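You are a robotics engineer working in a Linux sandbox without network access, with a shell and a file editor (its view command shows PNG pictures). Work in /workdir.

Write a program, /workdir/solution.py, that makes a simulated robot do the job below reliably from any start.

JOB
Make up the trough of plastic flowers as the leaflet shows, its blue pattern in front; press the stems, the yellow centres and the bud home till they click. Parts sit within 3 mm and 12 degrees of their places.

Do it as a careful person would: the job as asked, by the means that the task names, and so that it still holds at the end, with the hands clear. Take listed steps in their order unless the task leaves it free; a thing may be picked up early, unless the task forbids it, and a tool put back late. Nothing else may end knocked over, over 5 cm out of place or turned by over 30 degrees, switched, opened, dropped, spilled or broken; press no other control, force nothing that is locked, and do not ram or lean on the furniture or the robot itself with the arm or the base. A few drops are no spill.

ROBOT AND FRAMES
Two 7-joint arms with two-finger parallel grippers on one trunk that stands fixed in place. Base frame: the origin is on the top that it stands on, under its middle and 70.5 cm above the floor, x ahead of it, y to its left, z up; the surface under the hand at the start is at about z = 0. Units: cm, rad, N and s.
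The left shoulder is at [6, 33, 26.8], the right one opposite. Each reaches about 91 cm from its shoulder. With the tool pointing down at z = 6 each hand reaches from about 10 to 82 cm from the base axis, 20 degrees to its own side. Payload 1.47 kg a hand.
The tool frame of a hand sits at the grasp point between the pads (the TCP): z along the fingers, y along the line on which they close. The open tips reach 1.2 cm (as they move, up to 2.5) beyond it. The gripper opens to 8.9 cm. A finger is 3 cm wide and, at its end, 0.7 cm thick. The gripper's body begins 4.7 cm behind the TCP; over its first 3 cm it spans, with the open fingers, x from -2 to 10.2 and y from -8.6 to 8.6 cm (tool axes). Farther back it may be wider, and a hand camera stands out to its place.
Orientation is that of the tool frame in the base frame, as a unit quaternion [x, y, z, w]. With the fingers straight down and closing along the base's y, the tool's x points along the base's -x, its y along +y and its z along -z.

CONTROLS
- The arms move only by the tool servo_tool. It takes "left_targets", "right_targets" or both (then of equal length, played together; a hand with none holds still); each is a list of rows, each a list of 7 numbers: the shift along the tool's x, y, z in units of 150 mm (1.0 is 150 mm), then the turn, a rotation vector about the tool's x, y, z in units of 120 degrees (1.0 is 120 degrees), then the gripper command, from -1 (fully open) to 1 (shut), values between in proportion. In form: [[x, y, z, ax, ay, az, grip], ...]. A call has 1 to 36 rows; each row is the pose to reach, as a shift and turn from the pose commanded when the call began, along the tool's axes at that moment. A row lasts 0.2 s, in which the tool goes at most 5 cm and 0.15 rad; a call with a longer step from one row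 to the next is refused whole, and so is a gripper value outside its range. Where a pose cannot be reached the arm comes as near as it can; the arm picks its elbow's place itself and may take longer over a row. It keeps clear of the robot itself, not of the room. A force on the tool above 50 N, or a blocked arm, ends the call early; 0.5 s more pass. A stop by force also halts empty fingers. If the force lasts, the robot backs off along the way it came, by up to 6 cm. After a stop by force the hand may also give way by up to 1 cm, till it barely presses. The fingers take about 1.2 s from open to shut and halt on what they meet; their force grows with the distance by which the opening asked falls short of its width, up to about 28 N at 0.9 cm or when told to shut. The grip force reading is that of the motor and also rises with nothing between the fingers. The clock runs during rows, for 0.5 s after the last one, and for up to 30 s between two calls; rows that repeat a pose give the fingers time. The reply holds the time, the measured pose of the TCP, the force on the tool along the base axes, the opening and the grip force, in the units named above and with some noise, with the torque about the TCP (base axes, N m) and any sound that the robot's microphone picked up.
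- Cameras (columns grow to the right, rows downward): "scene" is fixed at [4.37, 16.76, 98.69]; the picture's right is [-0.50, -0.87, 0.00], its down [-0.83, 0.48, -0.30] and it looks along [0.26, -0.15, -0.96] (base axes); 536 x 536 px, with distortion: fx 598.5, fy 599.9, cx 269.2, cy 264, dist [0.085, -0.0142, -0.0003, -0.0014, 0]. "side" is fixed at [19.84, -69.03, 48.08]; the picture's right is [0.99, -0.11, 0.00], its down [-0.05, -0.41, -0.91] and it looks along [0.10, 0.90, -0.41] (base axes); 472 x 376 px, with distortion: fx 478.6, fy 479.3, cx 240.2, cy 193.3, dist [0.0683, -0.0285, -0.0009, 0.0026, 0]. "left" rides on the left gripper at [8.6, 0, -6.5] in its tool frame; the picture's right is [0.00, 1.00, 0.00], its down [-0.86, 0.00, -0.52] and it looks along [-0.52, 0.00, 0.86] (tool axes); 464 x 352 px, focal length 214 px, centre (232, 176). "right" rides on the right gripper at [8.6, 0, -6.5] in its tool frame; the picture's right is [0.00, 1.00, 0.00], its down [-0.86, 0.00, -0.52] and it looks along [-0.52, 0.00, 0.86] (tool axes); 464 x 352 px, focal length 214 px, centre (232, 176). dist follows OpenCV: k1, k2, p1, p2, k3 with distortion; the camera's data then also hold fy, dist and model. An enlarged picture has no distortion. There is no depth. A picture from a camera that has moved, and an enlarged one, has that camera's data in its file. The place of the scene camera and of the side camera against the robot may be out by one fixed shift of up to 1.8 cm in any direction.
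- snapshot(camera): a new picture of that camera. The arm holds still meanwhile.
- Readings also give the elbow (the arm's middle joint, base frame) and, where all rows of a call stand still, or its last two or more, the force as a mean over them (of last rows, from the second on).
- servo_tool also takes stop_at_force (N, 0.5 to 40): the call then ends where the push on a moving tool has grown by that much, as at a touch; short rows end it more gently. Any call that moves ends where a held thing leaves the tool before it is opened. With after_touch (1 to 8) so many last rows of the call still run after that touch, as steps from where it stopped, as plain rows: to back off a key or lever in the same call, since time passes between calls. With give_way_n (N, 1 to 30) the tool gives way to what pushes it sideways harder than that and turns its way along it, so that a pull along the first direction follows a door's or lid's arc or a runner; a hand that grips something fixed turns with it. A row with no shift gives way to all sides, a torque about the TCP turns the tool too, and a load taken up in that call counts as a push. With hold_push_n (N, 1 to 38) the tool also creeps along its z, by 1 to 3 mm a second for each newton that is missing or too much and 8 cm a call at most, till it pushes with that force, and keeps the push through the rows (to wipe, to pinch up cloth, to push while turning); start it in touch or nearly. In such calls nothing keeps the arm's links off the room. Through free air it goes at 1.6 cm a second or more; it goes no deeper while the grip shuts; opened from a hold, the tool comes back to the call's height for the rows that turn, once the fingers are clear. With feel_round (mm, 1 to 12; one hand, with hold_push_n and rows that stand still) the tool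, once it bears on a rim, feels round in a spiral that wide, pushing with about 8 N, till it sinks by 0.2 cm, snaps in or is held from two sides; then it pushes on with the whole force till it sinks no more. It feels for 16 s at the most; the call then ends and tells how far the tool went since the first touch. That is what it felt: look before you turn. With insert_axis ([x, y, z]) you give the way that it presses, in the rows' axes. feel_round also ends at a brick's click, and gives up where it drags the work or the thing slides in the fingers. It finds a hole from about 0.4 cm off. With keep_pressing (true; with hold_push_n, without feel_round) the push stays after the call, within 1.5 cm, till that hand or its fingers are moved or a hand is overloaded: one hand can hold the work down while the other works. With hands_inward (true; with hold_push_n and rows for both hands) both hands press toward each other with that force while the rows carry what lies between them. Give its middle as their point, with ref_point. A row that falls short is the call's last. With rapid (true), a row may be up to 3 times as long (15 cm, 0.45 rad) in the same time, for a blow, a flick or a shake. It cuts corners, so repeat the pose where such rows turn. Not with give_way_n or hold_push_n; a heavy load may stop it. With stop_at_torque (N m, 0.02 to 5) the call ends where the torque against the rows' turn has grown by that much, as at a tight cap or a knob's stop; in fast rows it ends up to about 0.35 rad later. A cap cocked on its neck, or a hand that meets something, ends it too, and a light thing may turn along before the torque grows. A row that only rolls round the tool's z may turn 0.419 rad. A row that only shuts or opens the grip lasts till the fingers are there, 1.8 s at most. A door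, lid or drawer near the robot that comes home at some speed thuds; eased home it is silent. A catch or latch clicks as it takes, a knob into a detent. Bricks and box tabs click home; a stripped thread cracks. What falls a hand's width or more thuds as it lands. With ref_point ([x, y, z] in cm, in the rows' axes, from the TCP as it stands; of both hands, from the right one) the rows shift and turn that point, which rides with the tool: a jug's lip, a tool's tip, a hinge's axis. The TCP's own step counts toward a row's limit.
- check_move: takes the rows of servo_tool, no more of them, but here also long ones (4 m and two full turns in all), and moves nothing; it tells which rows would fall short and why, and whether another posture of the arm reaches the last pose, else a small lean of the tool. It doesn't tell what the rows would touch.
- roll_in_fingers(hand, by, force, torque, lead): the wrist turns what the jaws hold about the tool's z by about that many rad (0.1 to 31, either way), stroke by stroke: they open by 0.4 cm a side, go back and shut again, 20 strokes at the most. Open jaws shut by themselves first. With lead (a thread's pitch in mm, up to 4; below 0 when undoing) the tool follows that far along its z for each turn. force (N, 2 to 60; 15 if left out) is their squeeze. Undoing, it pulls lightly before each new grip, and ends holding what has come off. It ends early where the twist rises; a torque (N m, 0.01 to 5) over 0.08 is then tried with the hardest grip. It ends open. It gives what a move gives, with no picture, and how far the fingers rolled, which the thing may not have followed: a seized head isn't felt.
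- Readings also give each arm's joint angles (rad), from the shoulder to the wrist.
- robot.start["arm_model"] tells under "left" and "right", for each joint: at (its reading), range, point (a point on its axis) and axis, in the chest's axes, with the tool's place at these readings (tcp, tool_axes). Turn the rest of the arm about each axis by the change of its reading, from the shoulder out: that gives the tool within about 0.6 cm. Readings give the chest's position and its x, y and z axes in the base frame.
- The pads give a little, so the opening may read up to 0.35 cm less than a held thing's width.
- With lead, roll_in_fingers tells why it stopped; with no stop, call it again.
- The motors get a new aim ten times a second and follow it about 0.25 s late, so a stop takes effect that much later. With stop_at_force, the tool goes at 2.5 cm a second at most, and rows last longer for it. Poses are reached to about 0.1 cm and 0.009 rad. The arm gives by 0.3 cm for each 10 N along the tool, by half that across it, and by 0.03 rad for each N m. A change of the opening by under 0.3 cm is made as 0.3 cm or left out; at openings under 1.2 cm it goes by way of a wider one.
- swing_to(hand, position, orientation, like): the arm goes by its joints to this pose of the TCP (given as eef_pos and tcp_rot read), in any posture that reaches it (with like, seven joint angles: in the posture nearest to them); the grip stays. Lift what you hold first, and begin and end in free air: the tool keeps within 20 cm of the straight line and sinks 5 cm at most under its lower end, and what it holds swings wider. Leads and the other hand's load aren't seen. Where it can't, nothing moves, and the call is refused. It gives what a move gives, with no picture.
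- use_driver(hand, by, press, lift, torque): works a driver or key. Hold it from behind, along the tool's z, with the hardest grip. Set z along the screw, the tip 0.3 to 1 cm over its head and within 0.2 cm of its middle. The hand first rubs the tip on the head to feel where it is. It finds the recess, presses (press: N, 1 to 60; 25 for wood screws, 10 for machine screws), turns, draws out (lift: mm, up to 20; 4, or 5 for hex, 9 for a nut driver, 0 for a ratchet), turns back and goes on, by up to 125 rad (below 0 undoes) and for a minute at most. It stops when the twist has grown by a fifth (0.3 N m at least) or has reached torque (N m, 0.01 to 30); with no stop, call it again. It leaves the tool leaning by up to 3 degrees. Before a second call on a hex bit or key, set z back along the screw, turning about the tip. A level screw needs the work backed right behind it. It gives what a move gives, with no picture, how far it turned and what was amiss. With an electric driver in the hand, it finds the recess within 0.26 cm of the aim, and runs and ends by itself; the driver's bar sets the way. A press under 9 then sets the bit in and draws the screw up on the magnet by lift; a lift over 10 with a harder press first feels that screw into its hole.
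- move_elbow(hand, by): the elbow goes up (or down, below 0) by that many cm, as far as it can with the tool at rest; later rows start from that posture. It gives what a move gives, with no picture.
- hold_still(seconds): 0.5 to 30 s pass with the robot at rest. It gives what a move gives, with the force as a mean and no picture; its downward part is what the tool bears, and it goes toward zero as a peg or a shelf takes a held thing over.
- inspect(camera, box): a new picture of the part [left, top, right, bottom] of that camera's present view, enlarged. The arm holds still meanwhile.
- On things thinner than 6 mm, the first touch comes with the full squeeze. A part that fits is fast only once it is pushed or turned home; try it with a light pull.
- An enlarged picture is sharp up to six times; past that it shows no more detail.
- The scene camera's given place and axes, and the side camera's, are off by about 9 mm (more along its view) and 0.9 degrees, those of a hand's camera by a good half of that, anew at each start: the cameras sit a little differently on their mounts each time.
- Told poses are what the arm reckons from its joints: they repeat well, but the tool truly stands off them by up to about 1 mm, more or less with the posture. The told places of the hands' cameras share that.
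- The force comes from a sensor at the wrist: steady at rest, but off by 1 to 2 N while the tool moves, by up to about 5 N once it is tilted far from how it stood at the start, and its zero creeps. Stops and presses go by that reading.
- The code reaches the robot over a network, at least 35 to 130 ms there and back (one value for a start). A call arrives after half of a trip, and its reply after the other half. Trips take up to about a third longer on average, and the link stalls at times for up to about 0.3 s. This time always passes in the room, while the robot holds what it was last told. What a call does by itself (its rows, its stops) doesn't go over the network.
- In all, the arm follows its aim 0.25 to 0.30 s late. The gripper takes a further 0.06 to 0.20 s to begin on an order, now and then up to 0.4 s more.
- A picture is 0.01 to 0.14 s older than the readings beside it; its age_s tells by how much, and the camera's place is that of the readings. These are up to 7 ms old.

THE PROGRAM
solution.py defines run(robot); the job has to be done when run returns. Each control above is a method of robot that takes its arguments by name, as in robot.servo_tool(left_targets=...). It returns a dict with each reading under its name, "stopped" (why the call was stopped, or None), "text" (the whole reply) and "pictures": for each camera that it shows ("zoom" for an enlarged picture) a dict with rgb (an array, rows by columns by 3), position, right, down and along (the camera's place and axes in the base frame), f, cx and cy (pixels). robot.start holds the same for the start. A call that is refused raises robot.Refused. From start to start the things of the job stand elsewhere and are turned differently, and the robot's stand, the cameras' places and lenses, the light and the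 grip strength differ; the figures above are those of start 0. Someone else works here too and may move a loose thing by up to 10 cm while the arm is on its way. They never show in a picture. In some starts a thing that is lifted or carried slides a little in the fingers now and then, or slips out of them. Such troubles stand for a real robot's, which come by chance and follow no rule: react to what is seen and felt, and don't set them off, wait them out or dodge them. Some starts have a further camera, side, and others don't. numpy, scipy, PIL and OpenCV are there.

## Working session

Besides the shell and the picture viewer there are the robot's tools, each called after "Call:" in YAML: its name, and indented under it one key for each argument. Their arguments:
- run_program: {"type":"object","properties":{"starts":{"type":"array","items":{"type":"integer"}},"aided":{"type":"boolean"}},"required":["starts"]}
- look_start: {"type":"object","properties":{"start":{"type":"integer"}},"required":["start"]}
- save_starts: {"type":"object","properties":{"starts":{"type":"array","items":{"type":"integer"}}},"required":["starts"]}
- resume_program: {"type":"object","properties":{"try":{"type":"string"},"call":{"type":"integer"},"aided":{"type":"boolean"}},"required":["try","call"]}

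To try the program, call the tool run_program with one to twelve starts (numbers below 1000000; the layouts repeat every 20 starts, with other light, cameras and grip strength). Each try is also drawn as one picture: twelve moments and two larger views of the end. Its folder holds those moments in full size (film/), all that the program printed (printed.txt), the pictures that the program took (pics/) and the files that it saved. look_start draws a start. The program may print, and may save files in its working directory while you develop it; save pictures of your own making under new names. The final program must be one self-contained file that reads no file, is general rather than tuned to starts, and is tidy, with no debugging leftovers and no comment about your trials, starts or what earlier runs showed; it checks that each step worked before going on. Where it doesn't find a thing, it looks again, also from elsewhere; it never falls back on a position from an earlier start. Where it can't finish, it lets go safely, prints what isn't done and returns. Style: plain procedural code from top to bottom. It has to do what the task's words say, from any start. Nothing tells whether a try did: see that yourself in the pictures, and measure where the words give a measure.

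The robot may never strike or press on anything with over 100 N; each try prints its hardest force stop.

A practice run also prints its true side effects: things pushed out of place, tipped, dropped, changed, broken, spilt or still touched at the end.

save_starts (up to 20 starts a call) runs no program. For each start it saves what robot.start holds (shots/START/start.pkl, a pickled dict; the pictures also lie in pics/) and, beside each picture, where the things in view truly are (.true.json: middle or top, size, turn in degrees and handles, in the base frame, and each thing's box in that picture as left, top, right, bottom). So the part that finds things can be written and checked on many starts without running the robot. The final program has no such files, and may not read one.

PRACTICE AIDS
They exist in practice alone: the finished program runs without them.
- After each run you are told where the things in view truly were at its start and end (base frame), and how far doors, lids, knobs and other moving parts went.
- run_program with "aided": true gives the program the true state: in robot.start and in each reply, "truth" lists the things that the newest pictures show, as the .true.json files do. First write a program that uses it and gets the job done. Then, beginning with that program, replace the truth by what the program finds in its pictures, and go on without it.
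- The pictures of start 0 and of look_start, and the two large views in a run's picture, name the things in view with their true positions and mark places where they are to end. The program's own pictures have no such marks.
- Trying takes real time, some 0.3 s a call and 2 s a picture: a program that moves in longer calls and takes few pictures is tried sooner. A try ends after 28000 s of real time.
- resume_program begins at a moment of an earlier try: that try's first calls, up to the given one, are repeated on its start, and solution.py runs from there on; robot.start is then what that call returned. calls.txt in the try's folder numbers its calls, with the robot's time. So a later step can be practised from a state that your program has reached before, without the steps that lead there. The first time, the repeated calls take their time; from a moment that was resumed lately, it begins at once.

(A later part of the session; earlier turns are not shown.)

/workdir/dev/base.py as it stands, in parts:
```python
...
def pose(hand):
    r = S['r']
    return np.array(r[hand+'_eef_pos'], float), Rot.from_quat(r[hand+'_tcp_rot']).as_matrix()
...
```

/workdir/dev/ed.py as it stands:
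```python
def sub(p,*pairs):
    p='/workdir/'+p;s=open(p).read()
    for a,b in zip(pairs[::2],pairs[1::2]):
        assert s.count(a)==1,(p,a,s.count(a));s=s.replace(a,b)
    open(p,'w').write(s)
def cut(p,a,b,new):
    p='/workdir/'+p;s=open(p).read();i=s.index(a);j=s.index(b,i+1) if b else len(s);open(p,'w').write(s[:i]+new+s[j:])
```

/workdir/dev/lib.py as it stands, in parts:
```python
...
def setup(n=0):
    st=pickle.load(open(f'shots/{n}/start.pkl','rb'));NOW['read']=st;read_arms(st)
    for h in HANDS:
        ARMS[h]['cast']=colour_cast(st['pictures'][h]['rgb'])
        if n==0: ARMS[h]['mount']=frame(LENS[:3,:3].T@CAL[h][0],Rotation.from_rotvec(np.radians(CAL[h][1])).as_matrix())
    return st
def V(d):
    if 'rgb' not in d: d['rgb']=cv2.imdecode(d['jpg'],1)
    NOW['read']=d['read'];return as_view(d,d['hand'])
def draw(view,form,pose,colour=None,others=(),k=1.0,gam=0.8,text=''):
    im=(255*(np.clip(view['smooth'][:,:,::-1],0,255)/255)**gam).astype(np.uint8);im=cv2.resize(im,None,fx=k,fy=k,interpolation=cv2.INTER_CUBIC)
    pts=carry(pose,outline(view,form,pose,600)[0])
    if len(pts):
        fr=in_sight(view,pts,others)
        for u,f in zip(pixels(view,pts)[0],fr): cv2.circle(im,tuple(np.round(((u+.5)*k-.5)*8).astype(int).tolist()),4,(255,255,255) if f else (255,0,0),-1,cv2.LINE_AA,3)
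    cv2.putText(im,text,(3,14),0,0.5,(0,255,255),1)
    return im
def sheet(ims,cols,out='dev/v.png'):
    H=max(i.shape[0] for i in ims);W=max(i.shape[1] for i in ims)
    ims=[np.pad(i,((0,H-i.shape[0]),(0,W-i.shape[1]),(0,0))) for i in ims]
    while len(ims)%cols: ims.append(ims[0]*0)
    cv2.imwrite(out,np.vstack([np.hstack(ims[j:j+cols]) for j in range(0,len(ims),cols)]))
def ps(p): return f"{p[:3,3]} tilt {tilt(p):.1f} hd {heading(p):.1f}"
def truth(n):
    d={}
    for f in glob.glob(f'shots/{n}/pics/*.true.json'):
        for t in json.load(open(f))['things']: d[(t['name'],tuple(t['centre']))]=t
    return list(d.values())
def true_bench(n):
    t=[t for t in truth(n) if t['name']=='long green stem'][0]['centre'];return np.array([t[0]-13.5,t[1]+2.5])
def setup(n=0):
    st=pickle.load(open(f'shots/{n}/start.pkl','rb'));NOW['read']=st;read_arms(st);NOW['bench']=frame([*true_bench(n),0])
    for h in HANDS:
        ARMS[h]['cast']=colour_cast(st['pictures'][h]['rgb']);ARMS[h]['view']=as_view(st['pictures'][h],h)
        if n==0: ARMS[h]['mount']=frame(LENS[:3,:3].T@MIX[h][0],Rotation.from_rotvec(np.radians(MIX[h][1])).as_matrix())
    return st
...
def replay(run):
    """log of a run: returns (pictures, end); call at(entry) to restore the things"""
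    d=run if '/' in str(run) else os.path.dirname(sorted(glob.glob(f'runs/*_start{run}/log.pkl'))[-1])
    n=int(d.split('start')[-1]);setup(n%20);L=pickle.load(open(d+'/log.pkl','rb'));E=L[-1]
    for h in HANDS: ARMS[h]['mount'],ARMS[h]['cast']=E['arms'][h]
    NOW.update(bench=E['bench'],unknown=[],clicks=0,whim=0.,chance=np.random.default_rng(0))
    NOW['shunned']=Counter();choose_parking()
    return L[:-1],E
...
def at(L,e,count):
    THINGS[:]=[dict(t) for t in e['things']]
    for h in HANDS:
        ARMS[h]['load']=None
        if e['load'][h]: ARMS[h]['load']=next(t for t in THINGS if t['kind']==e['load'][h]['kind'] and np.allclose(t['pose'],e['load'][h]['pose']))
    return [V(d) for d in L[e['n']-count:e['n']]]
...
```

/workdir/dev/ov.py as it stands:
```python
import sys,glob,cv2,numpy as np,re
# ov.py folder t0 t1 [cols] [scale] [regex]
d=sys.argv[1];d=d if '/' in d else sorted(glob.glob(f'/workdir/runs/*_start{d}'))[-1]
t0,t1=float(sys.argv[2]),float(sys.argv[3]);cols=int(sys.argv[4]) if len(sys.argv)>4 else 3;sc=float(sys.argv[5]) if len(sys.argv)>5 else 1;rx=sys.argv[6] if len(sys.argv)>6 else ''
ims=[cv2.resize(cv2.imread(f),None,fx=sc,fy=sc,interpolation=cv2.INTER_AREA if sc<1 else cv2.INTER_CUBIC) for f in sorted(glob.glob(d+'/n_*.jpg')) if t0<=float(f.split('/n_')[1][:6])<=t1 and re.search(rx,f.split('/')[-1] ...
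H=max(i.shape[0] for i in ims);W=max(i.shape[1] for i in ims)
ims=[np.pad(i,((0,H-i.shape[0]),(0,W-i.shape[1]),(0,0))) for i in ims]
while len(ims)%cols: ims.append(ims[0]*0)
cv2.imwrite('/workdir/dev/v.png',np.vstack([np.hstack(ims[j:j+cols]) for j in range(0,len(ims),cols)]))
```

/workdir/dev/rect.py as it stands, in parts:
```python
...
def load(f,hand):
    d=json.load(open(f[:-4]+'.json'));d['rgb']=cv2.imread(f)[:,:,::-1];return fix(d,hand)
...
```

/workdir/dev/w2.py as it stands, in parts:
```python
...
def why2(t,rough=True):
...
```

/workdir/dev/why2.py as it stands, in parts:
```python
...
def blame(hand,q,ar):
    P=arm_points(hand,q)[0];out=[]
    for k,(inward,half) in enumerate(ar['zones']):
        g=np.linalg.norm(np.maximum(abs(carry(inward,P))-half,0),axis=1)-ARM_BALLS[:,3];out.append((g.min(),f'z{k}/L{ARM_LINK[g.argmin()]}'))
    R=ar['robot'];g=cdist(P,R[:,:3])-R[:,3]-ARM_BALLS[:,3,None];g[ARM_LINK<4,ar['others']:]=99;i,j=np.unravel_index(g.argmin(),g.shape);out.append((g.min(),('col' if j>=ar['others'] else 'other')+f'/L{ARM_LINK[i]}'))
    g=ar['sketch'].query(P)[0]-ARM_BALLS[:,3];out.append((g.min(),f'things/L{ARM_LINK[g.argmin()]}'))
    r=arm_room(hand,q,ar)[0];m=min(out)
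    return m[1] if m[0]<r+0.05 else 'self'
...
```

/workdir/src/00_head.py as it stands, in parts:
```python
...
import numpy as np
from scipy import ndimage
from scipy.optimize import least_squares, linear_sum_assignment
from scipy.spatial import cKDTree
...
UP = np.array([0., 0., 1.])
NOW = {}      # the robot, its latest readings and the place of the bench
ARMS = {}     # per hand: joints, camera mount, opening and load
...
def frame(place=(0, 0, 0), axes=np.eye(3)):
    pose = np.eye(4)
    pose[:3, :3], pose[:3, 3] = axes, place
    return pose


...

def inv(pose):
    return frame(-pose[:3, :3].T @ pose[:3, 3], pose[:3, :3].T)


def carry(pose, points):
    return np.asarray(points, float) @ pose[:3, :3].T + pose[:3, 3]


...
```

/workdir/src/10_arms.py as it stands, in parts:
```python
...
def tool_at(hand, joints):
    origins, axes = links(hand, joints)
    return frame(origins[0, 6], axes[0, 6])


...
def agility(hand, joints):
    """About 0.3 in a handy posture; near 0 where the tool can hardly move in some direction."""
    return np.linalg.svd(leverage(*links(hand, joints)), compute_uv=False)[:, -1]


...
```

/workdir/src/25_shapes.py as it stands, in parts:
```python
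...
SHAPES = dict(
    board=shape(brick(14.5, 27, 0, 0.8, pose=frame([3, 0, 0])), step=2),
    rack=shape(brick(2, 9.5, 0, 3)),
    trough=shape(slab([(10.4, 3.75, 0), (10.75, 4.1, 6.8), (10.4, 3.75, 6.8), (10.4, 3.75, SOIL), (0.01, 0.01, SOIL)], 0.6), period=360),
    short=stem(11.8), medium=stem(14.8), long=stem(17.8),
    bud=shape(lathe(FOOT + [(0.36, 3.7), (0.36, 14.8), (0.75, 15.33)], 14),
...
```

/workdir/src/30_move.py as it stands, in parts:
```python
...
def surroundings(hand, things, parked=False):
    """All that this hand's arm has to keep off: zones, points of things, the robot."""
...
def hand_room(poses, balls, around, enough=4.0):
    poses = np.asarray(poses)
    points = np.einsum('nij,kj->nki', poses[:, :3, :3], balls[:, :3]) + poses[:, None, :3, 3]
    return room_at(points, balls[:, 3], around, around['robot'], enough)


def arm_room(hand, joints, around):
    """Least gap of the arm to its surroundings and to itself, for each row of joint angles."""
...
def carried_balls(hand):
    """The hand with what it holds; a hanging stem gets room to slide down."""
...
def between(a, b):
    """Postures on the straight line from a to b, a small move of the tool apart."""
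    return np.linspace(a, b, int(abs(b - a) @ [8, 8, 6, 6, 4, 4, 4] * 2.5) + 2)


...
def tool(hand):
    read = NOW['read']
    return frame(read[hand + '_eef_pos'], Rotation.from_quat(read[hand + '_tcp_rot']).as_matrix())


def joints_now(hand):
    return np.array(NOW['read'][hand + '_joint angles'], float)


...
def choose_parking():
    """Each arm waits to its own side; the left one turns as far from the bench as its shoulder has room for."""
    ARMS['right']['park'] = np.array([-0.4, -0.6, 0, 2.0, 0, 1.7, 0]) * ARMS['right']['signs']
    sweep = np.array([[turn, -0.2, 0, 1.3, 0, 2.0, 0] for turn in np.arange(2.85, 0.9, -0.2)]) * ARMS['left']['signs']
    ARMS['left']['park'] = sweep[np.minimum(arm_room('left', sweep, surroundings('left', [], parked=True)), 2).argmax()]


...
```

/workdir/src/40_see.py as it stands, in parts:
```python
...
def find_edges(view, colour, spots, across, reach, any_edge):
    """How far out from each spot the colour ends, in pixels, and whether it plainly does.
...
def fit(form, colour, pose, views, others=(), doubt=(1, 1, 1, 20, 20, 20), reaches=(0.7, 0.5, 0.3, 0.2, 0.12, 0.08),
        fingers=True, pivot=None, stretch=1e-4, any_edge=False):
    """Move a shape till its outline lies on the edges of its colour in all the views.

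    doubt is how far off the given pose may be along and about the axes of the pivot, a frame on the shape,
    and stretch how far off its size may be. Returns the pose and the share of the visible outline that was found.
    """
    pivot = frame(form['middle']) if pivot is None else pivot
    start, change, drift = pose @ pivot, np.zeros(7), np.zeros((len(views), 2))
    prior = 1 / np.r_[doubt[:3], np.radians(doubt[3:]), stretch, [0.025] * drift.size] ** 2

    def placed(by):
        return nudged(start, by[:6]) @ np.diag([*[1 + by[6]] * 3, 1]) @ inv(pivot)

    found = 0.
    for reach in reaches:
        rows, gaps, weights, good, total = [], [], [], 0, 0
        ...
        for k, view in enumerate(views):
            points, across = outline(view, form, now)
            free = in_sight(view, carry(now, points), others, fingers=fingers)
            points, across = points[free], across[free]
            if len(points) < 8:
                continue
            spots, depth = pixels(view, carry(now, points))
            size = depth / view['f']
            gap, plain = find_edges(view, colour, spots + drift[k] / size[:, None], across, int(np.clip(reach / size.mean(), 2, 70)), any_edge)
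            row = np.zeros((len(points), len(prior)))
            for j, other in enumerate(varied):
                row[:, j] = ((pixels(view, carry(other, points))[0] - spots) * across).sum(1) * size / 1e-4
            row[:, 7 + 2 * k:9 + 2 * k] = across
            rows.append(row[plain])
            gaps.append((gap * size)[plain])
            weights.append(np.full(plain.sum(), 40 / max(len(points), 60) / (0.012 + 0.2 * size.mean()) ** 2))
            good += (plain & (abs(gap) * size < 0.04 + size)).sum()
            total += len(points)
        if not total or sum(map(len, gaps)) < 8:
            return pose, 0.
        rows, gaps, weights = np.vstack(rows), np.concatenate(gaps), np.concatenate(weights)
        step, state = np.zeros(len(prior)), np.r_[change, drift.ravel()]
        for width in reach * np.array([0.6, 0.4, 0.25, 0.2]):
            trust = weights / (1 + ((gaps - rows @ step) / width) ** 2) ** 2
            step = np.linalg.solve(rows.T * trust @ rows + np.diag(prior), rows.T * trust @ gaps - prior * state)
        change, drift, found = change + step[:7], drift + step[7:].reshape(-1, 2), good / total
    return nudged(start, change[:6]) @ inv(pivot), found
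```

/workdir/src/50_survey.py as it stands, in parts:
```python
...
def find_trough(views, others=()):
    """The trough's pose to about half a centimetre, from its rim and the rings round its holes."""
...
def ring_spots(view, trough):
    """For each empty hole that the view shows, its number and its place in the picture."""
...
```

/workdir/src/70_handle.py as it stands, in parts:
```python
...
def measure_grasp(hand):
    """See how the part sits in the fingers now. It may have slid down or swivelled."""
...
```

View /workdir/dev/v.png

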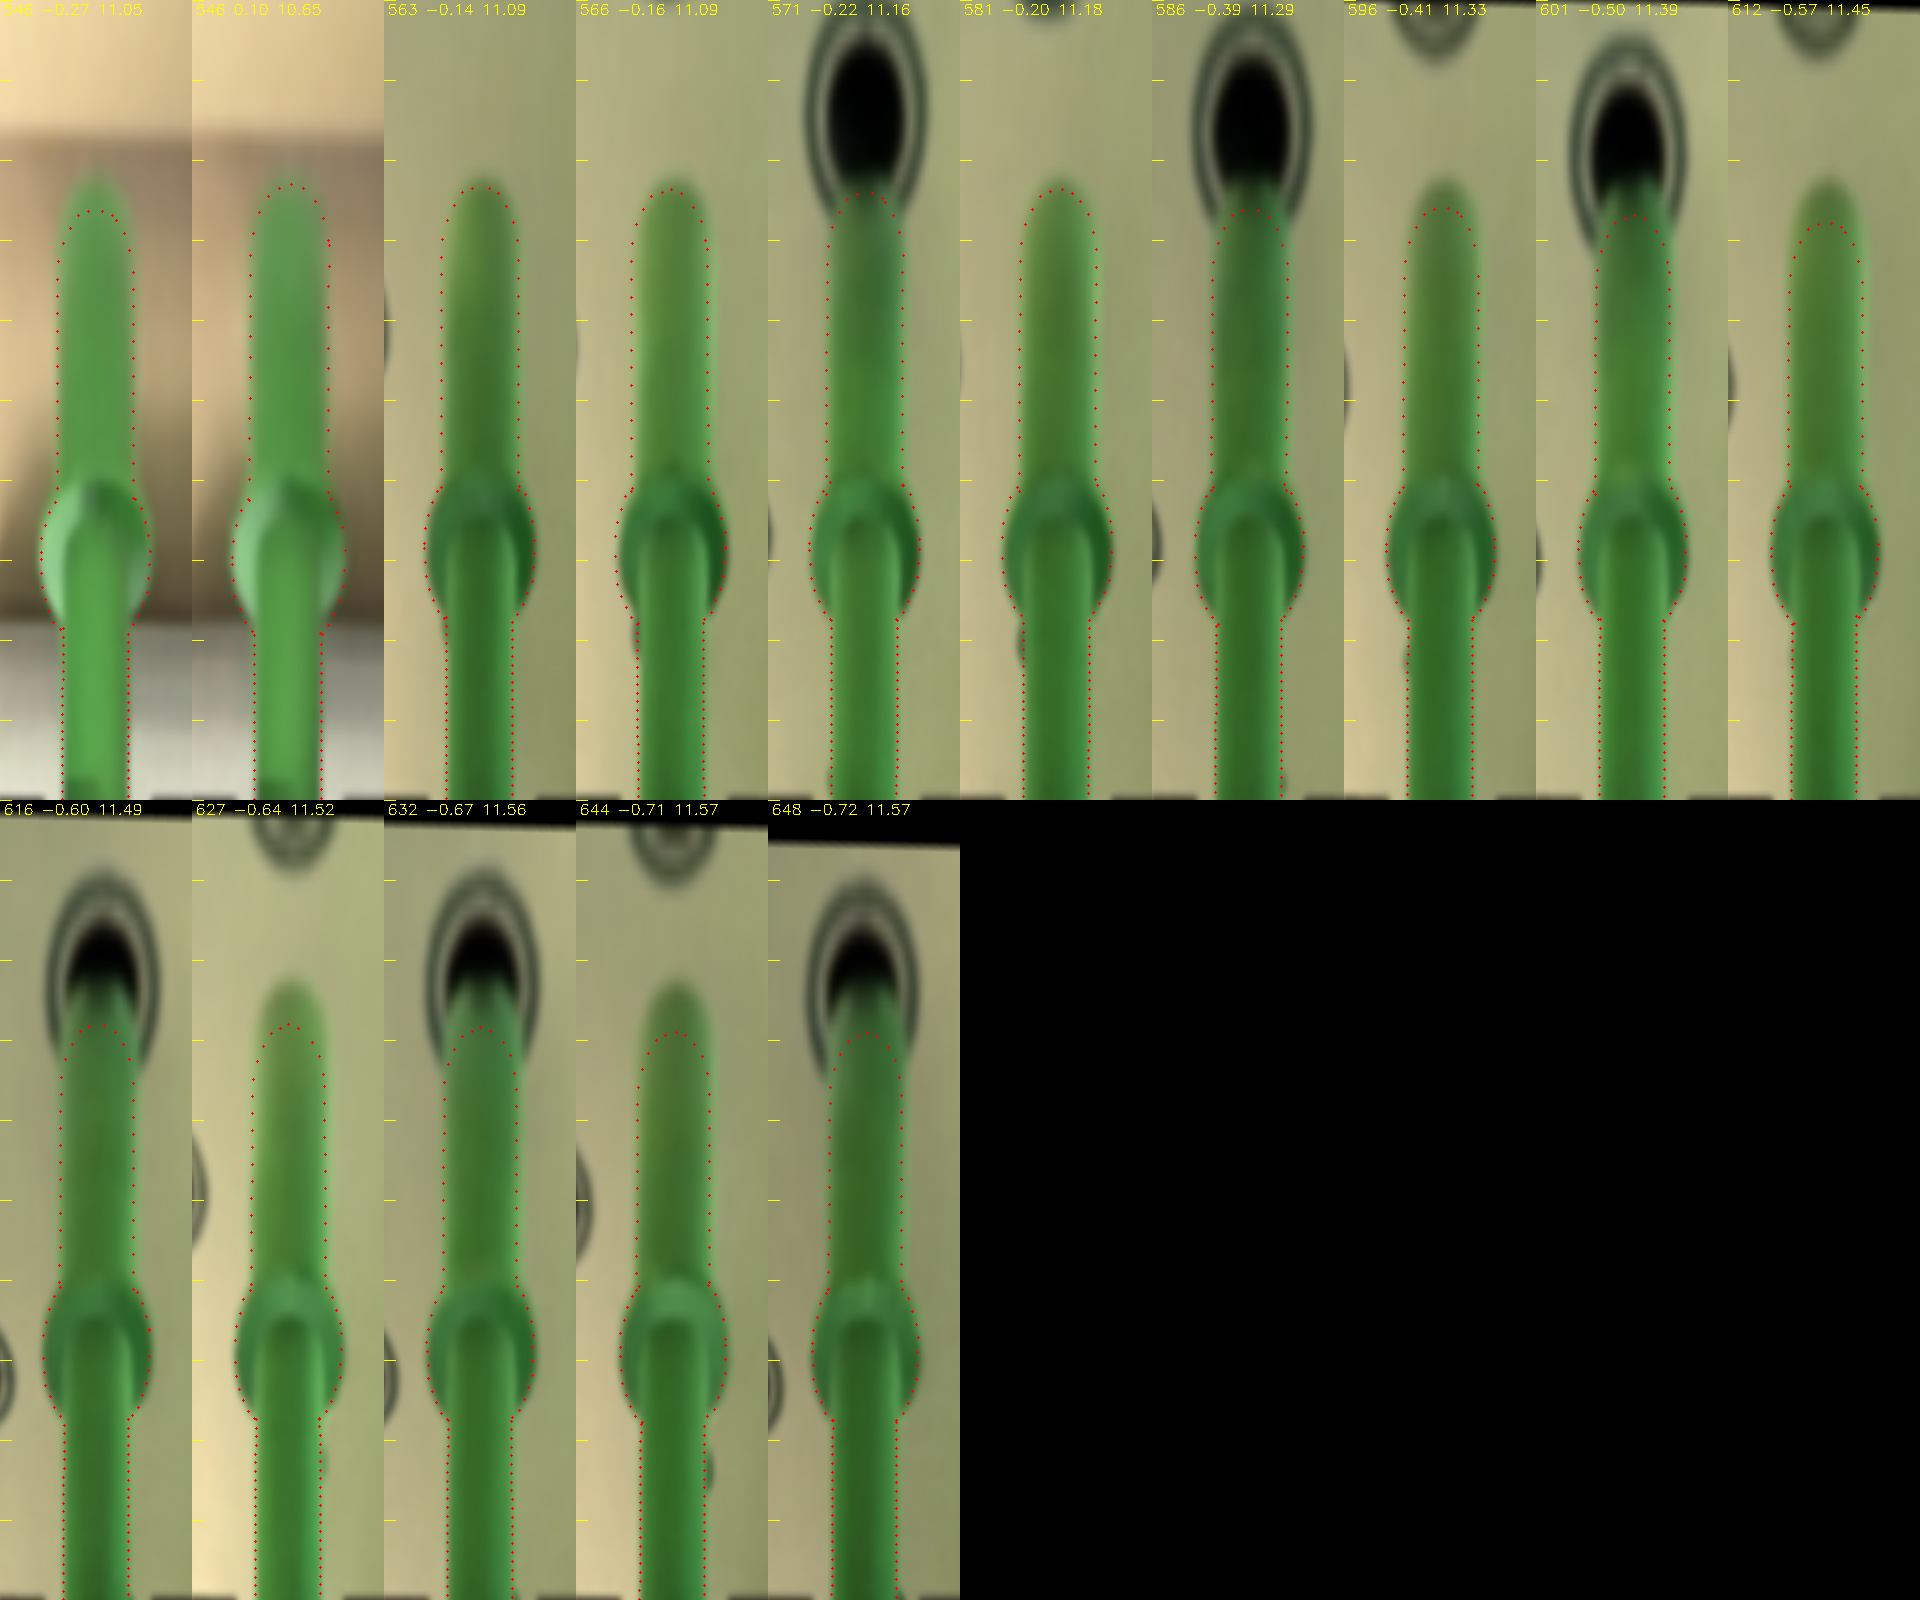

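```bash
cd /workdir; awk '$1>=770 && $1<=810' runs/033_start78/notes.txt | cut -c1-150; python dev/ov.py 78 790 810 4 1 ; cat dev/r26.py; cat dev/why2.py
```

```text
770 thread (0, -1) left 1.68 entry 2.50 lean 5 yaw 267 off [ 0.02 -0.05] [-0.4 -0.8  0.3]
771 TROUBLE the medium does not go on
789 holes-trough s1.20 [30.46 22.95  4.08] d [ 0.04 -0.02 -0.12] r [ 0.  0. -0.] 
790 grasp-medium s0.70 w0.70 [-0.64  0.02 11.6 ] d [ 0.3  -0.02 -0.04] r [0. 2. 0.] gap 0.84
790 grasp-medium s1.00 w1.00 [-0.19  0.02 10.75] d [ 0.75 -0.03 -0.89] r [-0.  3.  4.] gap 0.84
794 ring [ 0.08  0.02 -0.  ]
794 grasp-medium s1.00 w1.00 [-0.01  0.   10.47] d [ 0.18 -0.02 -0.27] r [ 0.  1. -0.] gap 0.84
794 grasp-medium s1.00 w1.00 [ 0.2   0.01 10.08] d [ 0.39 -0.01 -0.67] r [ 0.  2. -1.] gap 0.84
800 grasp-medium s0.90 w0.90 [0.48 0.04 9.73] d [ 0.49  0.04 -0.75] r [-0.  3.  1.] gap 0.84
800 grasp-medium s0.96 w0.96 [1.08 0.03 8.68] d [ 1.09  0.03 -1.8 ] r [-0.  8. -2.] gap 0.84
805 thread (0, 0) left 4.70 entry 2.50 lean -3 yaw 347 off [-0.01  0.01] [-0.3 -0.2  0.5]
808 ring [0.02 0.02 0.  ]
808 grasp-medium s0.60 w0.60 [ 1.23 -0.01  8.15] d [ 0.76 -0.05 -1.58] r [ 0.  8. -0.] gap 0.84
808 grasp-medium s0.85 w0.85 [0.74 0.02 9.15] d [ 0.26 -0.02 -0.58] r [0. 4. 0.] gap 0.84
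808 TROUBLE the medium has turned in the fingers
exec(open('/workdir/dev/lib.py').read())
import re
kinds=sys.argv[1].split(',')
ims=[]
for n in sys.argv[2:]:
    L,E=replay(f'runs/030_start{n}');print('==',n)
    ev=E['views'];state={}
    for k,e in enumerate(ev):
        if not e['tag'].startswith('grasp') or e['tag'].split()[0][6:] not in kinds: continue
        if k and ev[k-1]['time']==e['time'] and ev[k-1]['tag'].startswith('grasp'): continue
        two=k+1<len(ev) and ev[k+1]['time']==e['time'] and ev[k+1]['tag'].startswith('grasp')
        v=at(L,e,1);h=v[0]['hand'];pics=[v[0],V(L[ev[k+1]['n']-1]) if two else v[0]]
        ld=ARMS[h]['load'];key=(ld['kind'],tuple(ld['pose'][:3,3].round(2)))
        if key in state: ld.update(state[key])
        look=lambda *a,**k:pics.pop(0);out=[]
        def note(w,t,pose,share,views,form,whole): out.append(f's{share:.2f} w{whole:.2f} {pose[:3,3].round(2)}');globals()['last']=(views[0],form)
        old=ld['grasp'][:3,3].copy()
        try: measure_grasp(h)
        except Trouble as x: out.append(str(x))
        state[key]=dict(grasp=ld['grasp'],taken=ld['taken'])
        print(round(e['time']),ld['kind'],'was',e['tag'].split()[1],e['pose'][:3,3].round(2),'|',' '.join(out),'=> d',(ld['grasp'][:3,3]-old).round(2))
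        ims.append(cv2.resize(draw(last[0],last[1],ld['grasp'],text=f"{n} {e['time']:.0f}"),(348,264)))
sheet(ims[:20],5)
exec(open('/workdir/dev/why.py').read())
def blame(hand,q,ar):
    P=arm_points(hand,q)[0];out=[]
    for k,(inward,half) in enumerate(ar['zones']):
        g=np.linalg.norm(np.maximum(abs(carry(inward,P))-half,0),axis=1)-ARM_BALLS[:,3];out.append((g.min(),f'z{k}/L{ARM_LINK[g.argmin()]}'))
    R=ar['robot'];g=cdist(P,R[:,:3])-R[:,3]-ARM_BALLS[:,3,None];g[ARM_LINK<4,ar['others']:]=99;i,j=np.unravel_index(g.argmin(),g.shape);out.append((g.min(),('col' if j>=ar['others'] else 'other')+f'/L{ARM_LINK[i]}'))
    g=ar['sketch'].query(P)[0]-ARM_BALLS[:,3];out.append((g.min(),f'things/L{ARM_LINK[g.argmin()]}'))
    r=arm_room(hand,q,ar)[0];m=min(out)
    return m[1] if m[0]<r+0.05 else 'self'
def explain(t,roughs=(False,True)):
    print('--',t['kind'],t['colour'],middle_of(t),'T',round(tilt(t['pose'])),'axis',t['pose'][:3,2],'bench',NOW['bench'][:2,3])
    A={h:surroundings(h,all_but(t),parked=True) for h in HANDS};around=dict(A['left'],robot=A['left']['robot'][A['left']['others']:])
    for rough in roughs:
        S={}
        for h in holds(t['kind'],rough):
            for c,P in taking_stances(h,t['pose'],around): S.setdefault(roughly('x',P),(h,P))
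        print(' rough',rough,len(S),'stances')
        for hand in HANDS:
            C=Counter();best=[]
            for h,P in S.values():
                Q=postures(hand,P,120)
                if not len(Q): C['no ik']+=1;continue
                Q=Q[agility(hand,Q)>STIFF]
                if not len(Q): C['stiff']+=1;continue
                r=arm_room(hand,Q,A[hand])
                if r.max()<.5: b=blame(hand,Q[r.argmax()],A[hand]);C[b]+=1;best.append((round(r.max(),1),b,lean(P),yaw(P)));continue
                cs=best_postures(hand,[shifted(P,5*UP),P],A[hand])[1]
                if not len(cs): C['no glide']+=1;continue
                w=way_out(P,hand_balls(round(h['width']+LET_GO,1)),load_balls(h,h['grasp']),A[hand],True)
                if not w: C['no way out']+=1;continue
                if not len(best_postures(hand,[*w[::-1],P],A[hand])[0]): C['no glide out']+=1;continue
                C['OK']+=1;best.append((9,round(cs[0]),lean(P),yaw(P)))
            print('  ',hand,dict(C),[tuple(float(x) if not isinstance(x,str) else x for x in b) for b in sorted(best,key=lambda b:-b[0])[:5]])
def from_log(n,t,kind,run='030'):
    L,E=replay(f'runs/{run}_start{n}');THINGS[:]=[dict(x) for x in E['things']] if t is None else [];NOW['read']=dict(NOW['read'])
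    if t is not None: things_at(E,t)
    for hand in HANDS: NOW['read'][hand+'_joint angles']=ARMS[hand]['park']
    return [x for x in loose_parts() if x['kind']==kind]
```

View /workdir/dev/v.png

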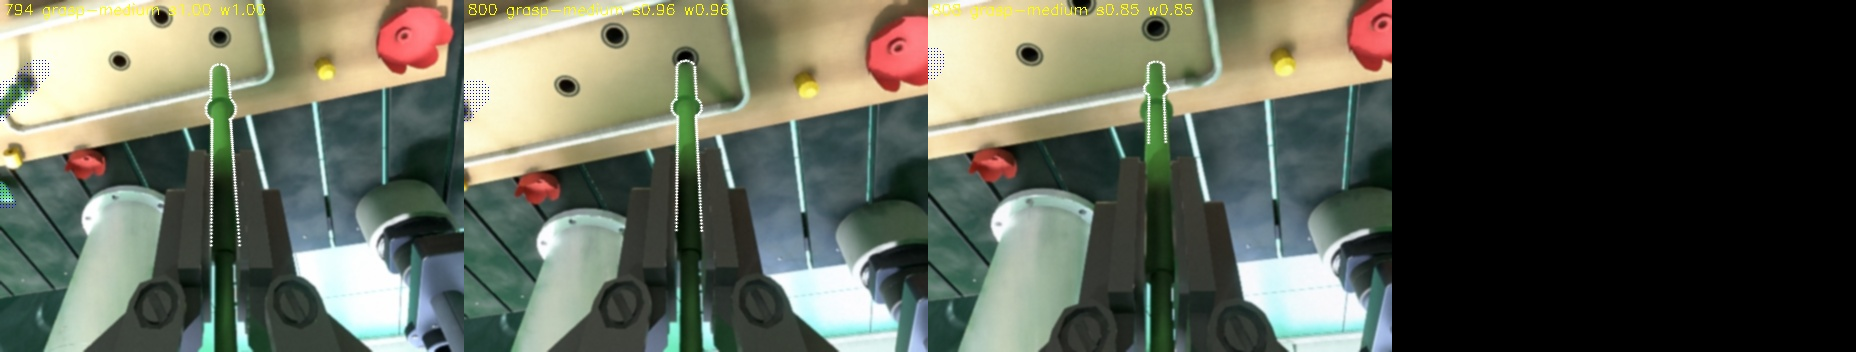

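```bash
cd /workdir; cat > dev/q1.py <<'E'
exec(open('dev/lib.py').read())
L,E=replay('runs/033_start78')
for e in E['views']:
    if e['tag'].startswith('grasp-med') and (e['time']<590 or 760<e['time']<810):
        P=e['pose'];ax=P[:3,2];print(round(e['time']),e['tag'],P[:3,3],'axis',ax,'at z=1.2',(P[:3,3]+ax*(1.2-P[2,3])/ax[2]),'collar',carry(P,4*UP))
print(ARMS['left']['mount'])
E
python dev/q1.py
```

```text
546 grasp-medium s0.91 w0.91 [-0.271 -0.006 11.055] axis [ 0.026  0.    -1.   ] at z=1.2 [-0.013 -0.003  1.2  ] collar [-0.166 -0.005  7.056]
546 grasp-medium s1.00 w1.00 [ 0.104  0.022 10.648] axis [ 0.005 -0.004 -1.   ] at z=1.2 [ 0.151 -0.015  1.2  ] collar [0.124 0.006 6.648]
563 grasp-medium s0.97 w0.97 [-0.138 -0.001 11.093] axis [ 0.013 -0.001 -1.   ] at z=1.2 [-0.014 -0.008  1.2  ] collar [-0.088 -0.004  7.094]
566 grasp-medium s1.00 w1.00 [-0.161 -0.035 11.087] axis [ 0.015  0.003 -1.   ] at z=1.2 [-0.017 -0.003  1.2  ] collar [-0.103 -0.022  7.088]
571 grasp-medium s0.88 w0.88 [-0.217  0.017 11.165] axis [ 0.02  -0.002 -1.   ] at z=1.2 [-0.018 -0.005  1.2  ] collar [-0.137  0.008  7.166]
581 grasp-medium s1.00 w1.00 [-0.205  0.032 11.183] axis [ 0.018 -0.004 -1.   ] at z=1.2 [-0.021 -0.013  1.2  ] collar [-0.131  0.014  7.183]
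586 grasp-medium s0.91 w0.91 [-0.392  0.032 11.291] axis [ 0.037 -0.004 -0.999] at z=1.2 [-0.017 -0.006  1.2  ] collar [-0.243  0.017  7.293]
762 grasp-medium s0.88 w0.88 [-0.939  0.043 11.636] axis [ 0.086 -0.004 -0.993] at z=1.2 [-0.032 -0.002  1.2  ] collar [-0.593  0.026  7.662]
790 grasp-medium s0.70 w0.70 [-0.642  0.019 11.6  ] axis [ 0.057  0.    -0.99 ] at z=1.2 [-0.046  0.023  1.2  ] collar [-0.415  0.021  7.64 ]
790 grasp-medium s1.00 w1.00 [-0.191  0.018 10.747] axis [ 0.027 -0.    -0.986] at z=1.2 [0.07  0.016 1.2  ] collar [-0.083  0.017  6.804]
794 grasp-medium s1.00 w1.00 [-0.014  0.002 10.475] axis [ 0.009  0.002 -0.959] at z=1.2 [0.07  0.024 1.2  ] collar [0.021 0.011 6.638]
794 grasp-medium s1.00 w1.00 [ 0.195  0.007 10.081] axis [-0.007  0.002 -0.933] at z=1.2 [0.132 0.029 1.2  ] collar [0.168 0.016 6.349]
800 grasp-medium s0.90 w0.90 [0.475 0.039 9.73 ] axis [-0.045 -0.004 -0.881] at z=1.2 [ 0.043 -0.003  1.2  ] collar [0.297 0.022 6.205]
800 grasp-medium s0.96 w0.96 [1.076 0.03  8.677] axis [-0.105 -0.003 -0.805] at z=1.2 [ 0.105 -0.002  1.2  ] collar [0.658 0.016 5.457]
808 grasp-medium s0.60 w0.60 [ 1.231 -0.009  8.154] axis [-0.14   0.003 -0.673] at z=1.2 [-0.215  0.017  1.2  ] collar [0.671 0.001 5.461]
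808 grasp-medium s0.85 w0.85 [0.737 0.018 9.148] axis [-0.065 -0.003 -0.531] at z=1.2 [-0.236 -0.022  1.2  ] collar [0.477 0.008 7.023]
[[ 1.    -0.01   0.003 -0.175]
 [ 0.01   1.    -0.004 -0.694]
 [-0.003  0.004  1.     0.741]
 [ 0.     0.     0.     1.   ]]
```

```bash
cd /workdir; export OMP_NUM_THREADS=1 OPENBLAS_NUM_THREADS=1; python - <<'E'
exec(open('dev/ed.py').read())
sub('src/00_head.py','''def inv(pose):
    return frame(-pose[:3, :3].T @ pose[:3, 3], pose[:3, :3].T)


''','','from scipy import ndimage\n','from numpy.linalg import inv\nfrom scipy import ndimage\n')
sub('src/40_see.py','np.zeros(7), np.zeros((len(views), 2))','np.zeros(7), np.zeros((len(views), 3))',
'''            gap, plain = find_edges(view, colour, spots + drift[k] / size[:, None], across, int(np.clip(reach / size.mean(), 2, 70)), any_edge)
''','''            spots_now = spots + (drift[k, :2] + drift[k, 2] * across) / size[:, None]
            gap, plain = find_edges(view, colour, spots_now, across, int(np.clip(reach / size.mean(), 2, 70)), any_edge)
''','row[:, 7 + 2 * k:9 + 2 * k] = across','row[:, 7 + 3 * k:10 + 3 * k] = np.c_[across, np.ones(len(points))]','step[7:].reshape(-1, 2)','step[7:].reshape(-1, 3)',
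'''    and stretch how far off its size may be. Returns''','''    and stretch how far off its size may be. Each view may also show the outline a little shifted or swollen.
    Returns''')
E
cat > dev/r28.py <<'E'
exec(open('/workdir/dev/lib.py').read())
kinds=sys.argv[1].split(',')
for d in sys.argv[2:]:
    try: L,E=replay(d)
    except Exception: continue
    ev=E['views'];state={};lines={}
    for k,e in enumerate(ev):
        if not e['tag'].startswith('grasp') or e['tag'].split()[0][6:] not in kinds: continue
        if k and ev[k-1]['time']==e['time'] and ev[k-1]['tag'].startswith('grasp'): continue
        two=k+1<len(ev) and ev[k+1]['time']==e['time'] and ev[k+1]['tag'].startswith('grasp')
        v=at(L,e,1);h=v[0]['hand'];pics=[v[0],V(L[ev[k+1]['n']-1]) if two else v[0]]
        ld=ARMS[h]['load'];key=(ld['kind'],tuple(ld['pose'][:3,3].round(2)))
        if key in state: ld.update(state[key])
        else: lines[key]=[f"{d[5:8]}/{d[-2:]} {e['time']:.0f} {ld['kind'][:3]} {ld['taken'][0,3]:.2f},{ld['taken'][2,3]:.2f}:"];t0=ld['taken'][:3,3].copy()
        look=lambda *a,**k:pics.pop(0);out=[]
        def note(w,t,pose,share,views,form,whole): out.append(share)
        try: measure_grasp(h)
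        except Trouble as x: lines[key].append('X')
        state[key]=dict(grasp=ld['grasp'],taken=ld['taken'])
        dd=ld['grasp'][:3,3]-t0
        lines[key].append(f"{100*dd[0]:.0f},{100*dd[2]:.0f}"+('*' if len(out)>1 else '')+('' if max(out)>.85 else f'({max(out):.1f})'))
    for l in lines.values(): print(' '.join(l[:14]),'...'*(len(l)>14),l[-1]*(len(l)>14))
E
(python dev/r28.py short,medium,long,bud runs/033_start7[2-6] > /tmp/a.txt &  python dev/r28.py short,medium,long,bud runs/033_start7[78] runs/033_start8[479] > /tmp/b.txt; wait); cat /tmp/a.txt /tmp/b.txt
```

```text
033/72 279 sho 0.04,8.01: -1,0 9,-10 9,-6 10,-5 6,-3 3,0  
033/72 377 med -0.07,10.99: 0,1 -3,5 -5,9 2,8  
033/72 453 lon -0.02,13.95: 3,-0 3,2 6,5 9,6  
033/72 2837 bud 0.07,18.22: -0,1 -0,-2 -4,1 0,1  
033/73 150 sho -0.05,8.00: 7,-10 7,-2 8,-1 11,1 8,-1 14,-1 7,-0 4,2 6,2 11,0 7,1 5,2(0.8)  
033/73 301 med -0.03,10.99: -0,-3 -5,2 -7,4 5,0  
033/73 388 lon 0.06,13.97: -11,1 -6,2 -5,3 3,2  
033/73 2674 bud -0.11,18.20: -5,-0 -5,1 -3,-1 1,-2  
033/74 436 sho 0.05,8.05: -5,0 -7,2 -7,2 -3,2  
033/74 519 med -0.00,11.03: -5,1 0,-0 0,2 3,4  
033/74 595 lon 0.02,14.01: -5,-1 -4,3 -4,4 1,4  
033/74 3025 bud 0.10,18.28: -4,1 -3,1 -2,2 2,-1  
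033/75 466 sho -0.00,8.10: -4,1 6,-6 -2,3 -3,7  
033/75 540 med -0.05,10.99: -1,-0 -6,6 -7,10 -0,8  
033/75 612 lon -0.13,14.02: -3,2 -0,4 -1,5 1,5  
033/75 2249 bud -0.03,18.22: 8,-3 9,4 5,4 9,5  
033/76 479 sho 0.03,8.02: 8,-18 4,-7 2,-1 4,0  
033/76 575 med -0.08,11.03: -5,2 -6,5 -6,6 -2,9  
033/76 672 lon -0.07,14.02: 1,0 2,0 2,1 8,-0  
033/76 2141 bud 0.02,18.18: -1,-1 -1,2(0.8) -3,3 1,2  
033/77 264 sho -0.04,7.98: -2,7 -2,5 -2,5 -4,7  
033/77 359 med -0.09,10.98: 4,3 4,1 -2,10 -2,13  
033/77 442 lon 0.02,13.96: 1,1 -2,5 -3,7 -0,9  
033/77 2196 bud -0.13,18.21: 3,1 4,2 6,2 12,2  
033/78 447 sho 0.02,8.02: -2,2 -8,9 -7,9 -4,5 -10,11 -5,6  
033/78 546 med -0.02,10.99: -8,-0 -2,2 -2,1 7,-4 -2,-1 8,-5 -2,-0 4,-3 -2,0 4,-2 -3,2 3,-1 -6,3 ... -47,0*
033/84 672 sho 2.52,7.64: -2,6 -2,10 -4,12 -5,11 -4,11 -3,8 -4,11 -5,11  
033/84 788 med -0.01,10.97: 0,0 -1,1 -2,2 6,-2  
033/84 869 lon 0.03,14.03: -8,2 -6,5 -7,6 -2,4  
033/84 3069 bud -0.01,18.24: 2,2 -1,3 -1,-1 2,0  
033/87 395 sho 0.02,8.00: 4,-7 -2,2 -5,5 0,0(0.8)  
033/87 474 med 0.01,10.97: -6,4 -7,6 -8,7 -3,6  
033/87 564 lon -0.07,14.00: -5,0 -3,2 -2,1 4,-2  
033/87 4000 bud 0.02,18.18: 7,-1 6,-1 3,1 6,3  
033/89 486 sho 0.07,7.94: -1,2 -4,3 -4,2 -0,-0 -4,1 -2,2  
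033/89 590 med -0.03,10.92: 6,-1 -2,6 -3,9 1,9  
033/89 709 lon 0.03,13.93: -1,2 -3,1 0,1 2,-1  
033/89 2016 bud -0.04,18.19: -3,-4 -2,0 -3,0 -2,-2  
```

```bash
cd /workdir; export OMP_NUM_THREADS=1 OPENBLAS_NUM_THREADS=1; cat > dev/q1.py <<'E'
exec(open('dev/why2.py').read())
E=pickle.load(open('runs/033_start79/log.pkl','rb'))[-1]
st=setup(19);NOW.update(bench=E['bench'],clicks=0,whim=0.,chance=np.random.default_rng(0),shunned=Counter())
print('bench',ps(E['bench']),'true',true_bench(19))
NOW['read']=E['calls'][-1][2]
NOW['unknown'] = [(frame([3, 0, 0]), (18, 27, 10)), (frame([13.5, 0, 0]), (5, 14, 22))]
choose_parking();print(ARMS['left']['park'],joints_now('left'),tool('left')[:3,3],tool('right')[:3,3])
ar=surroundings('left',[])
for q in (joints_now('left'),ARMS['left']['park']):
    print(arm_room('left',q,ar),blame('left',q,ar),hand_room([tool_at('left',q)],carried_balls('left'),ar),agility('left',q))
for q in between(joints_now('left'),ARMS['left']['park'])[::4]: print(q,arm_room('left',q,ar),blame('left',q,ar),hand_room([tool_at('left',q)],carried_balls('left'),ar))
E
python dev/q1.py; cp runs/033_start79/film/01*.png dev/v.png; cat dev/why.py
```

```text
bench [29.6  7.2  0. ] tilt 0.0 hd -2.0 true [30.5  8. ]
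[-2.85 -0.2  -0.    1.3  -0.    2.   -0.  ] [ 0.679 -0.281 -0.243  1.97  -0.066  1.445 -2.688] [42.74 17.81 35.04] [ 42.55 -18.13  36.53]
[4.] self [4.] [0.418]
[2.713] z1/L1 [4.] [0.299]
[ 0.679 -0.281 -0.243  1.97  -0.066  1.445 -2.688] [4.] self [4.]
[ 0.56  -0.278 -0.235  1.947 -0.064  1.464 -2.598] [4.] self [2.573]
[ 0.442 -0.276 -0.227  1.925 -0.062  1.482 -2.507] [4.] self [-1.188]
[ 0.323 -0.273 -0.218  1.902 -0.059  1.501 -2.417] [3.501] z2/L5 [-1.3]
[ 0.205 -0.27  -0.21   1.88  -0.057  1.52  -2.327] [0.24] z2/L5 [-2.036]
[ 0.086 -0.267 -0.202  1.857 -0.055  1.538 -2.236] [-0.32] z2/L5 [-1.319]
[-0.033 -0.265 -0.194  1.835 -0.053  1.557 -2.146] [0.527] z2/L5 [-1.3]
[-0.151 -0.262 -0.186  1.812 -0.05   1.576 -2.056] [1.843] z2/L5 [-1.3]
[-0.27  -0.259 -0.178  1.79  -0.048  1.594 -1.965] [3.608] z2/L5 [-1.3]
[-0.389 -0.256 -0.169  1.767 -0.046  1.613 -1.875] [4.] self [-0.7]
[-0.507 -0.254 -0.161  1.745 -0.044  1.632 -1.784] [4.] self [-0.7]
[-0.626 -0.251 -0.153  1.722 -0.042  1.65  -1.694] [4.] self [-0.7]
[-0.744 -0.248 -0.145  1.7   -0.039  1.669 -1.604] [4.] self [-0.7]
[-0.863 -0.246 -0.137  1.677 -0.037  1.688 -1.513] [4.] self [-0.7]
[-0.982 -0.243 -0.129  1.655 -0.035  1.706 -1.423] [4.] self [-0.306]
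[-1.1   -0.24  -0.12   1.632 -0.033  1.725 -1.333] [4.] self [3.993]
[-1.219 -0.237 -0.112  1.61  -0.031  1.743 -1.242] [4.] self [4.]
[-1.338 -0.235 -0.104  1.587 -0.028  1.762 -1.152] [4.] self [4.]
[-1.456 -0.232 -0.096  1.565 -0.026  1.781 -1.062] [3.52] z1/L1 [4.]
[-1.575 -0.229 -0.088  1.542 -0.024  1.799 -0.971] [2.558] z1/L1 [4.]
[-1.693 -0.227 -0.08   1.52  -0.022  1.818 -0.881] [1.642] z1/L1 [4.]
[-1.812 -0.224 -0.071  1.497 -0.019  1.837 -0.791] [0.807] z1/L1 [4.]
[-1.931 -0.221 -0.063  1.475 -0.017  1.855 -0.7  ] [0.104] z1/L1 [4.]
[-2.049 -0.218 -0.055  1.452 -0.015  1.874 -0.61 ] [-0.402] z1/L1 [4.]
[-2.168 -0.216 -0.047  1.429 -0.013  1.893 -0.52 ] [-0.639] z1/L1 [4.]
[-2.287 -0.213 -0.039  1.407 -0.011  1.911 -0.429] [-0.566] z1/L1 [4.]
[-2.405 -0.21  -0.031  1.384 -0.008  1.93  -0.339] [-0.198] z1/L1 [4.]
[-2.524 -0.207 -0.022  1.362 -0.006  1.949 -0.248] [0.406] z1/L1 [4.]
[-2.642 -0.205 -0.014  1.339 -0.004  1.967 -0.158] [1.174] z1/L1 [4.]
[-2.761 -0.202 -0.006  1.317 -0.002  1.986 -0.068] [2.034] z1/L1 [4.]
exec(open('/workdir/dev/lib.py').read())
src=open('dev/mock.py').read();src=src[src.index("st=pickle.load"):src.index("def tris")].replace('ground(','ground0(')
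lean=lambda P:round(np.degrees(np.arctan2(P[2,0],-P[2,2])));yaw=lambda P:round(np.degrees(np.arctan2(P[0,1],-P[1,1])))%360
def world(n,upto=0):
    global W,B,TR
    N=n;setup(N);G=dict(globals(),N=n,rng=np.random.default_rng(N));exec(src,G);W,B,TR=G['W'],G['B'],G['TR'];THINGS[:]=W
    NOW.update(unknown=[],whim=0,shunned=Counter(),chance=np.random.default_rng(0));NOW['read']=dict(NOW['read'])
    if N==15 and os.environ.get('TURN'): TR['pose']=B@frame([0,0,.8])@turned('z',-90)
    choose_parking()
    for hand in HANDS: NOW['read'][hand+'_joint angles']=ARMS[hand]['park']
    for kind,colour,hole in LEAFLET[:upto]:
        t=[t for t in THINGS if (t['kind'],t['colour'])==(kind,colour) and 'hole' not in t][0];t.update(pose=seat(kind,hole)[0],hole=hole)
def near(x,y): return min(W,key=lambda t:np.linalg.norm(middle_of(t)[:2]-B[:2,3]-[x,y]))
def why(t,pose=None,drop=None,mx=14):
    A={h:surroundings(h,all_but(t),parked=True) for h in HANDS};res={}
    for h in holds(t['kind']):
        for c,P in stances(h,t['pose'] if pose is None else pose,A['left'],drop):
            k=(lean(P),yaw(P))
            if k not in res or res[k][0]>c+h['cost']: res[k]=(c+h['cost'],h,P)
    out={}
    for k in sorted(res):
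        c,h,P=res[k];s=''
        for hd in HANDS:
            n=len(postures(hd,P));b=best_postures(hd,[shifted(P,6*UP),P],A[hd])[1]
            s+=f'{hd[0]}{b[0]:.0f}' if len(b) else hd[0].upper() if n else ''
        out.setdefault(k[0],[]).append(f"{k[1]}:{c:.0f}{s}{'' if approach(h,P,A['left']) is not None else '!'}")
    for k,v in out.items(): print('  lean',k,' '.join(v[:8]))
```

```bash
cd /workdir; export OMP_NUM_THREADS=1 OPENBLAS_NUM_THREADS=1; cat > dev/q2.py <<'E'
exec(open('dev/lib.py').read())
L,E=replay('runs/033_start81')
print(len(L),ps(E['bench']),true_bench(1),[ (round(d['read']['time']),d['hand']) for d in L[:16]])
vs=[V(d) for d in L[:13]]
ring=vs[2::3];g,s=find_trough(ring);print(ps(g),s,find_trough(vs[:1]),[t for t in truth(1) if 'trough' in t['name']][0])
print([[k for k,_ in ring_spots(v,g)] for v in ring])
sheet([draw(v,SHAPES['trough'],g,gam=1) for v in vs[:1]+ring],3,'dev/v2.png')
E
python dev/q2.py
```

```text
117 [30.3 18.4  0. ] tilt 0.0 hd 0.0 [30.5 18. ] [(24, 'right'), (29, 'right'), (29, 'right'), (29, 'right'), (32, 'right'), (32, 'right'), (32, 'right'), (36, 'right'), (36, 'right'), (36, 'right'), (39, 'right'), (39, 'right'), (39, 'right'), (83, 'left'), (88, 'left'), (88, 'left')]
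[30.55 17.9   0.8 ] tilt 0.0 hd -90.0 27.731124877929688 (array([[-0. ,  1. ,  0. , 30.3],
       [-1. , -0. ,  0. , 17.9],
       [ 0. ,  0. ,  1. ,  0.8],
       [ 0. ,  0. ,  0. ,  1. ]]), np.float64(35.30110549926758)) {'name': 'white flower trough', 'centre': [30.5, 18.0, 4.2], 'size': [21.5, 8.2, 6.8], 'yaw': -90.0, 'tilt': 0, 'foot_top_z': [0.8, 7.6]}
[[0, 1, 2, 3], [0, 1, 2, 3], [0, 1, 2, 3], [0, 1, 2, 3]]
```

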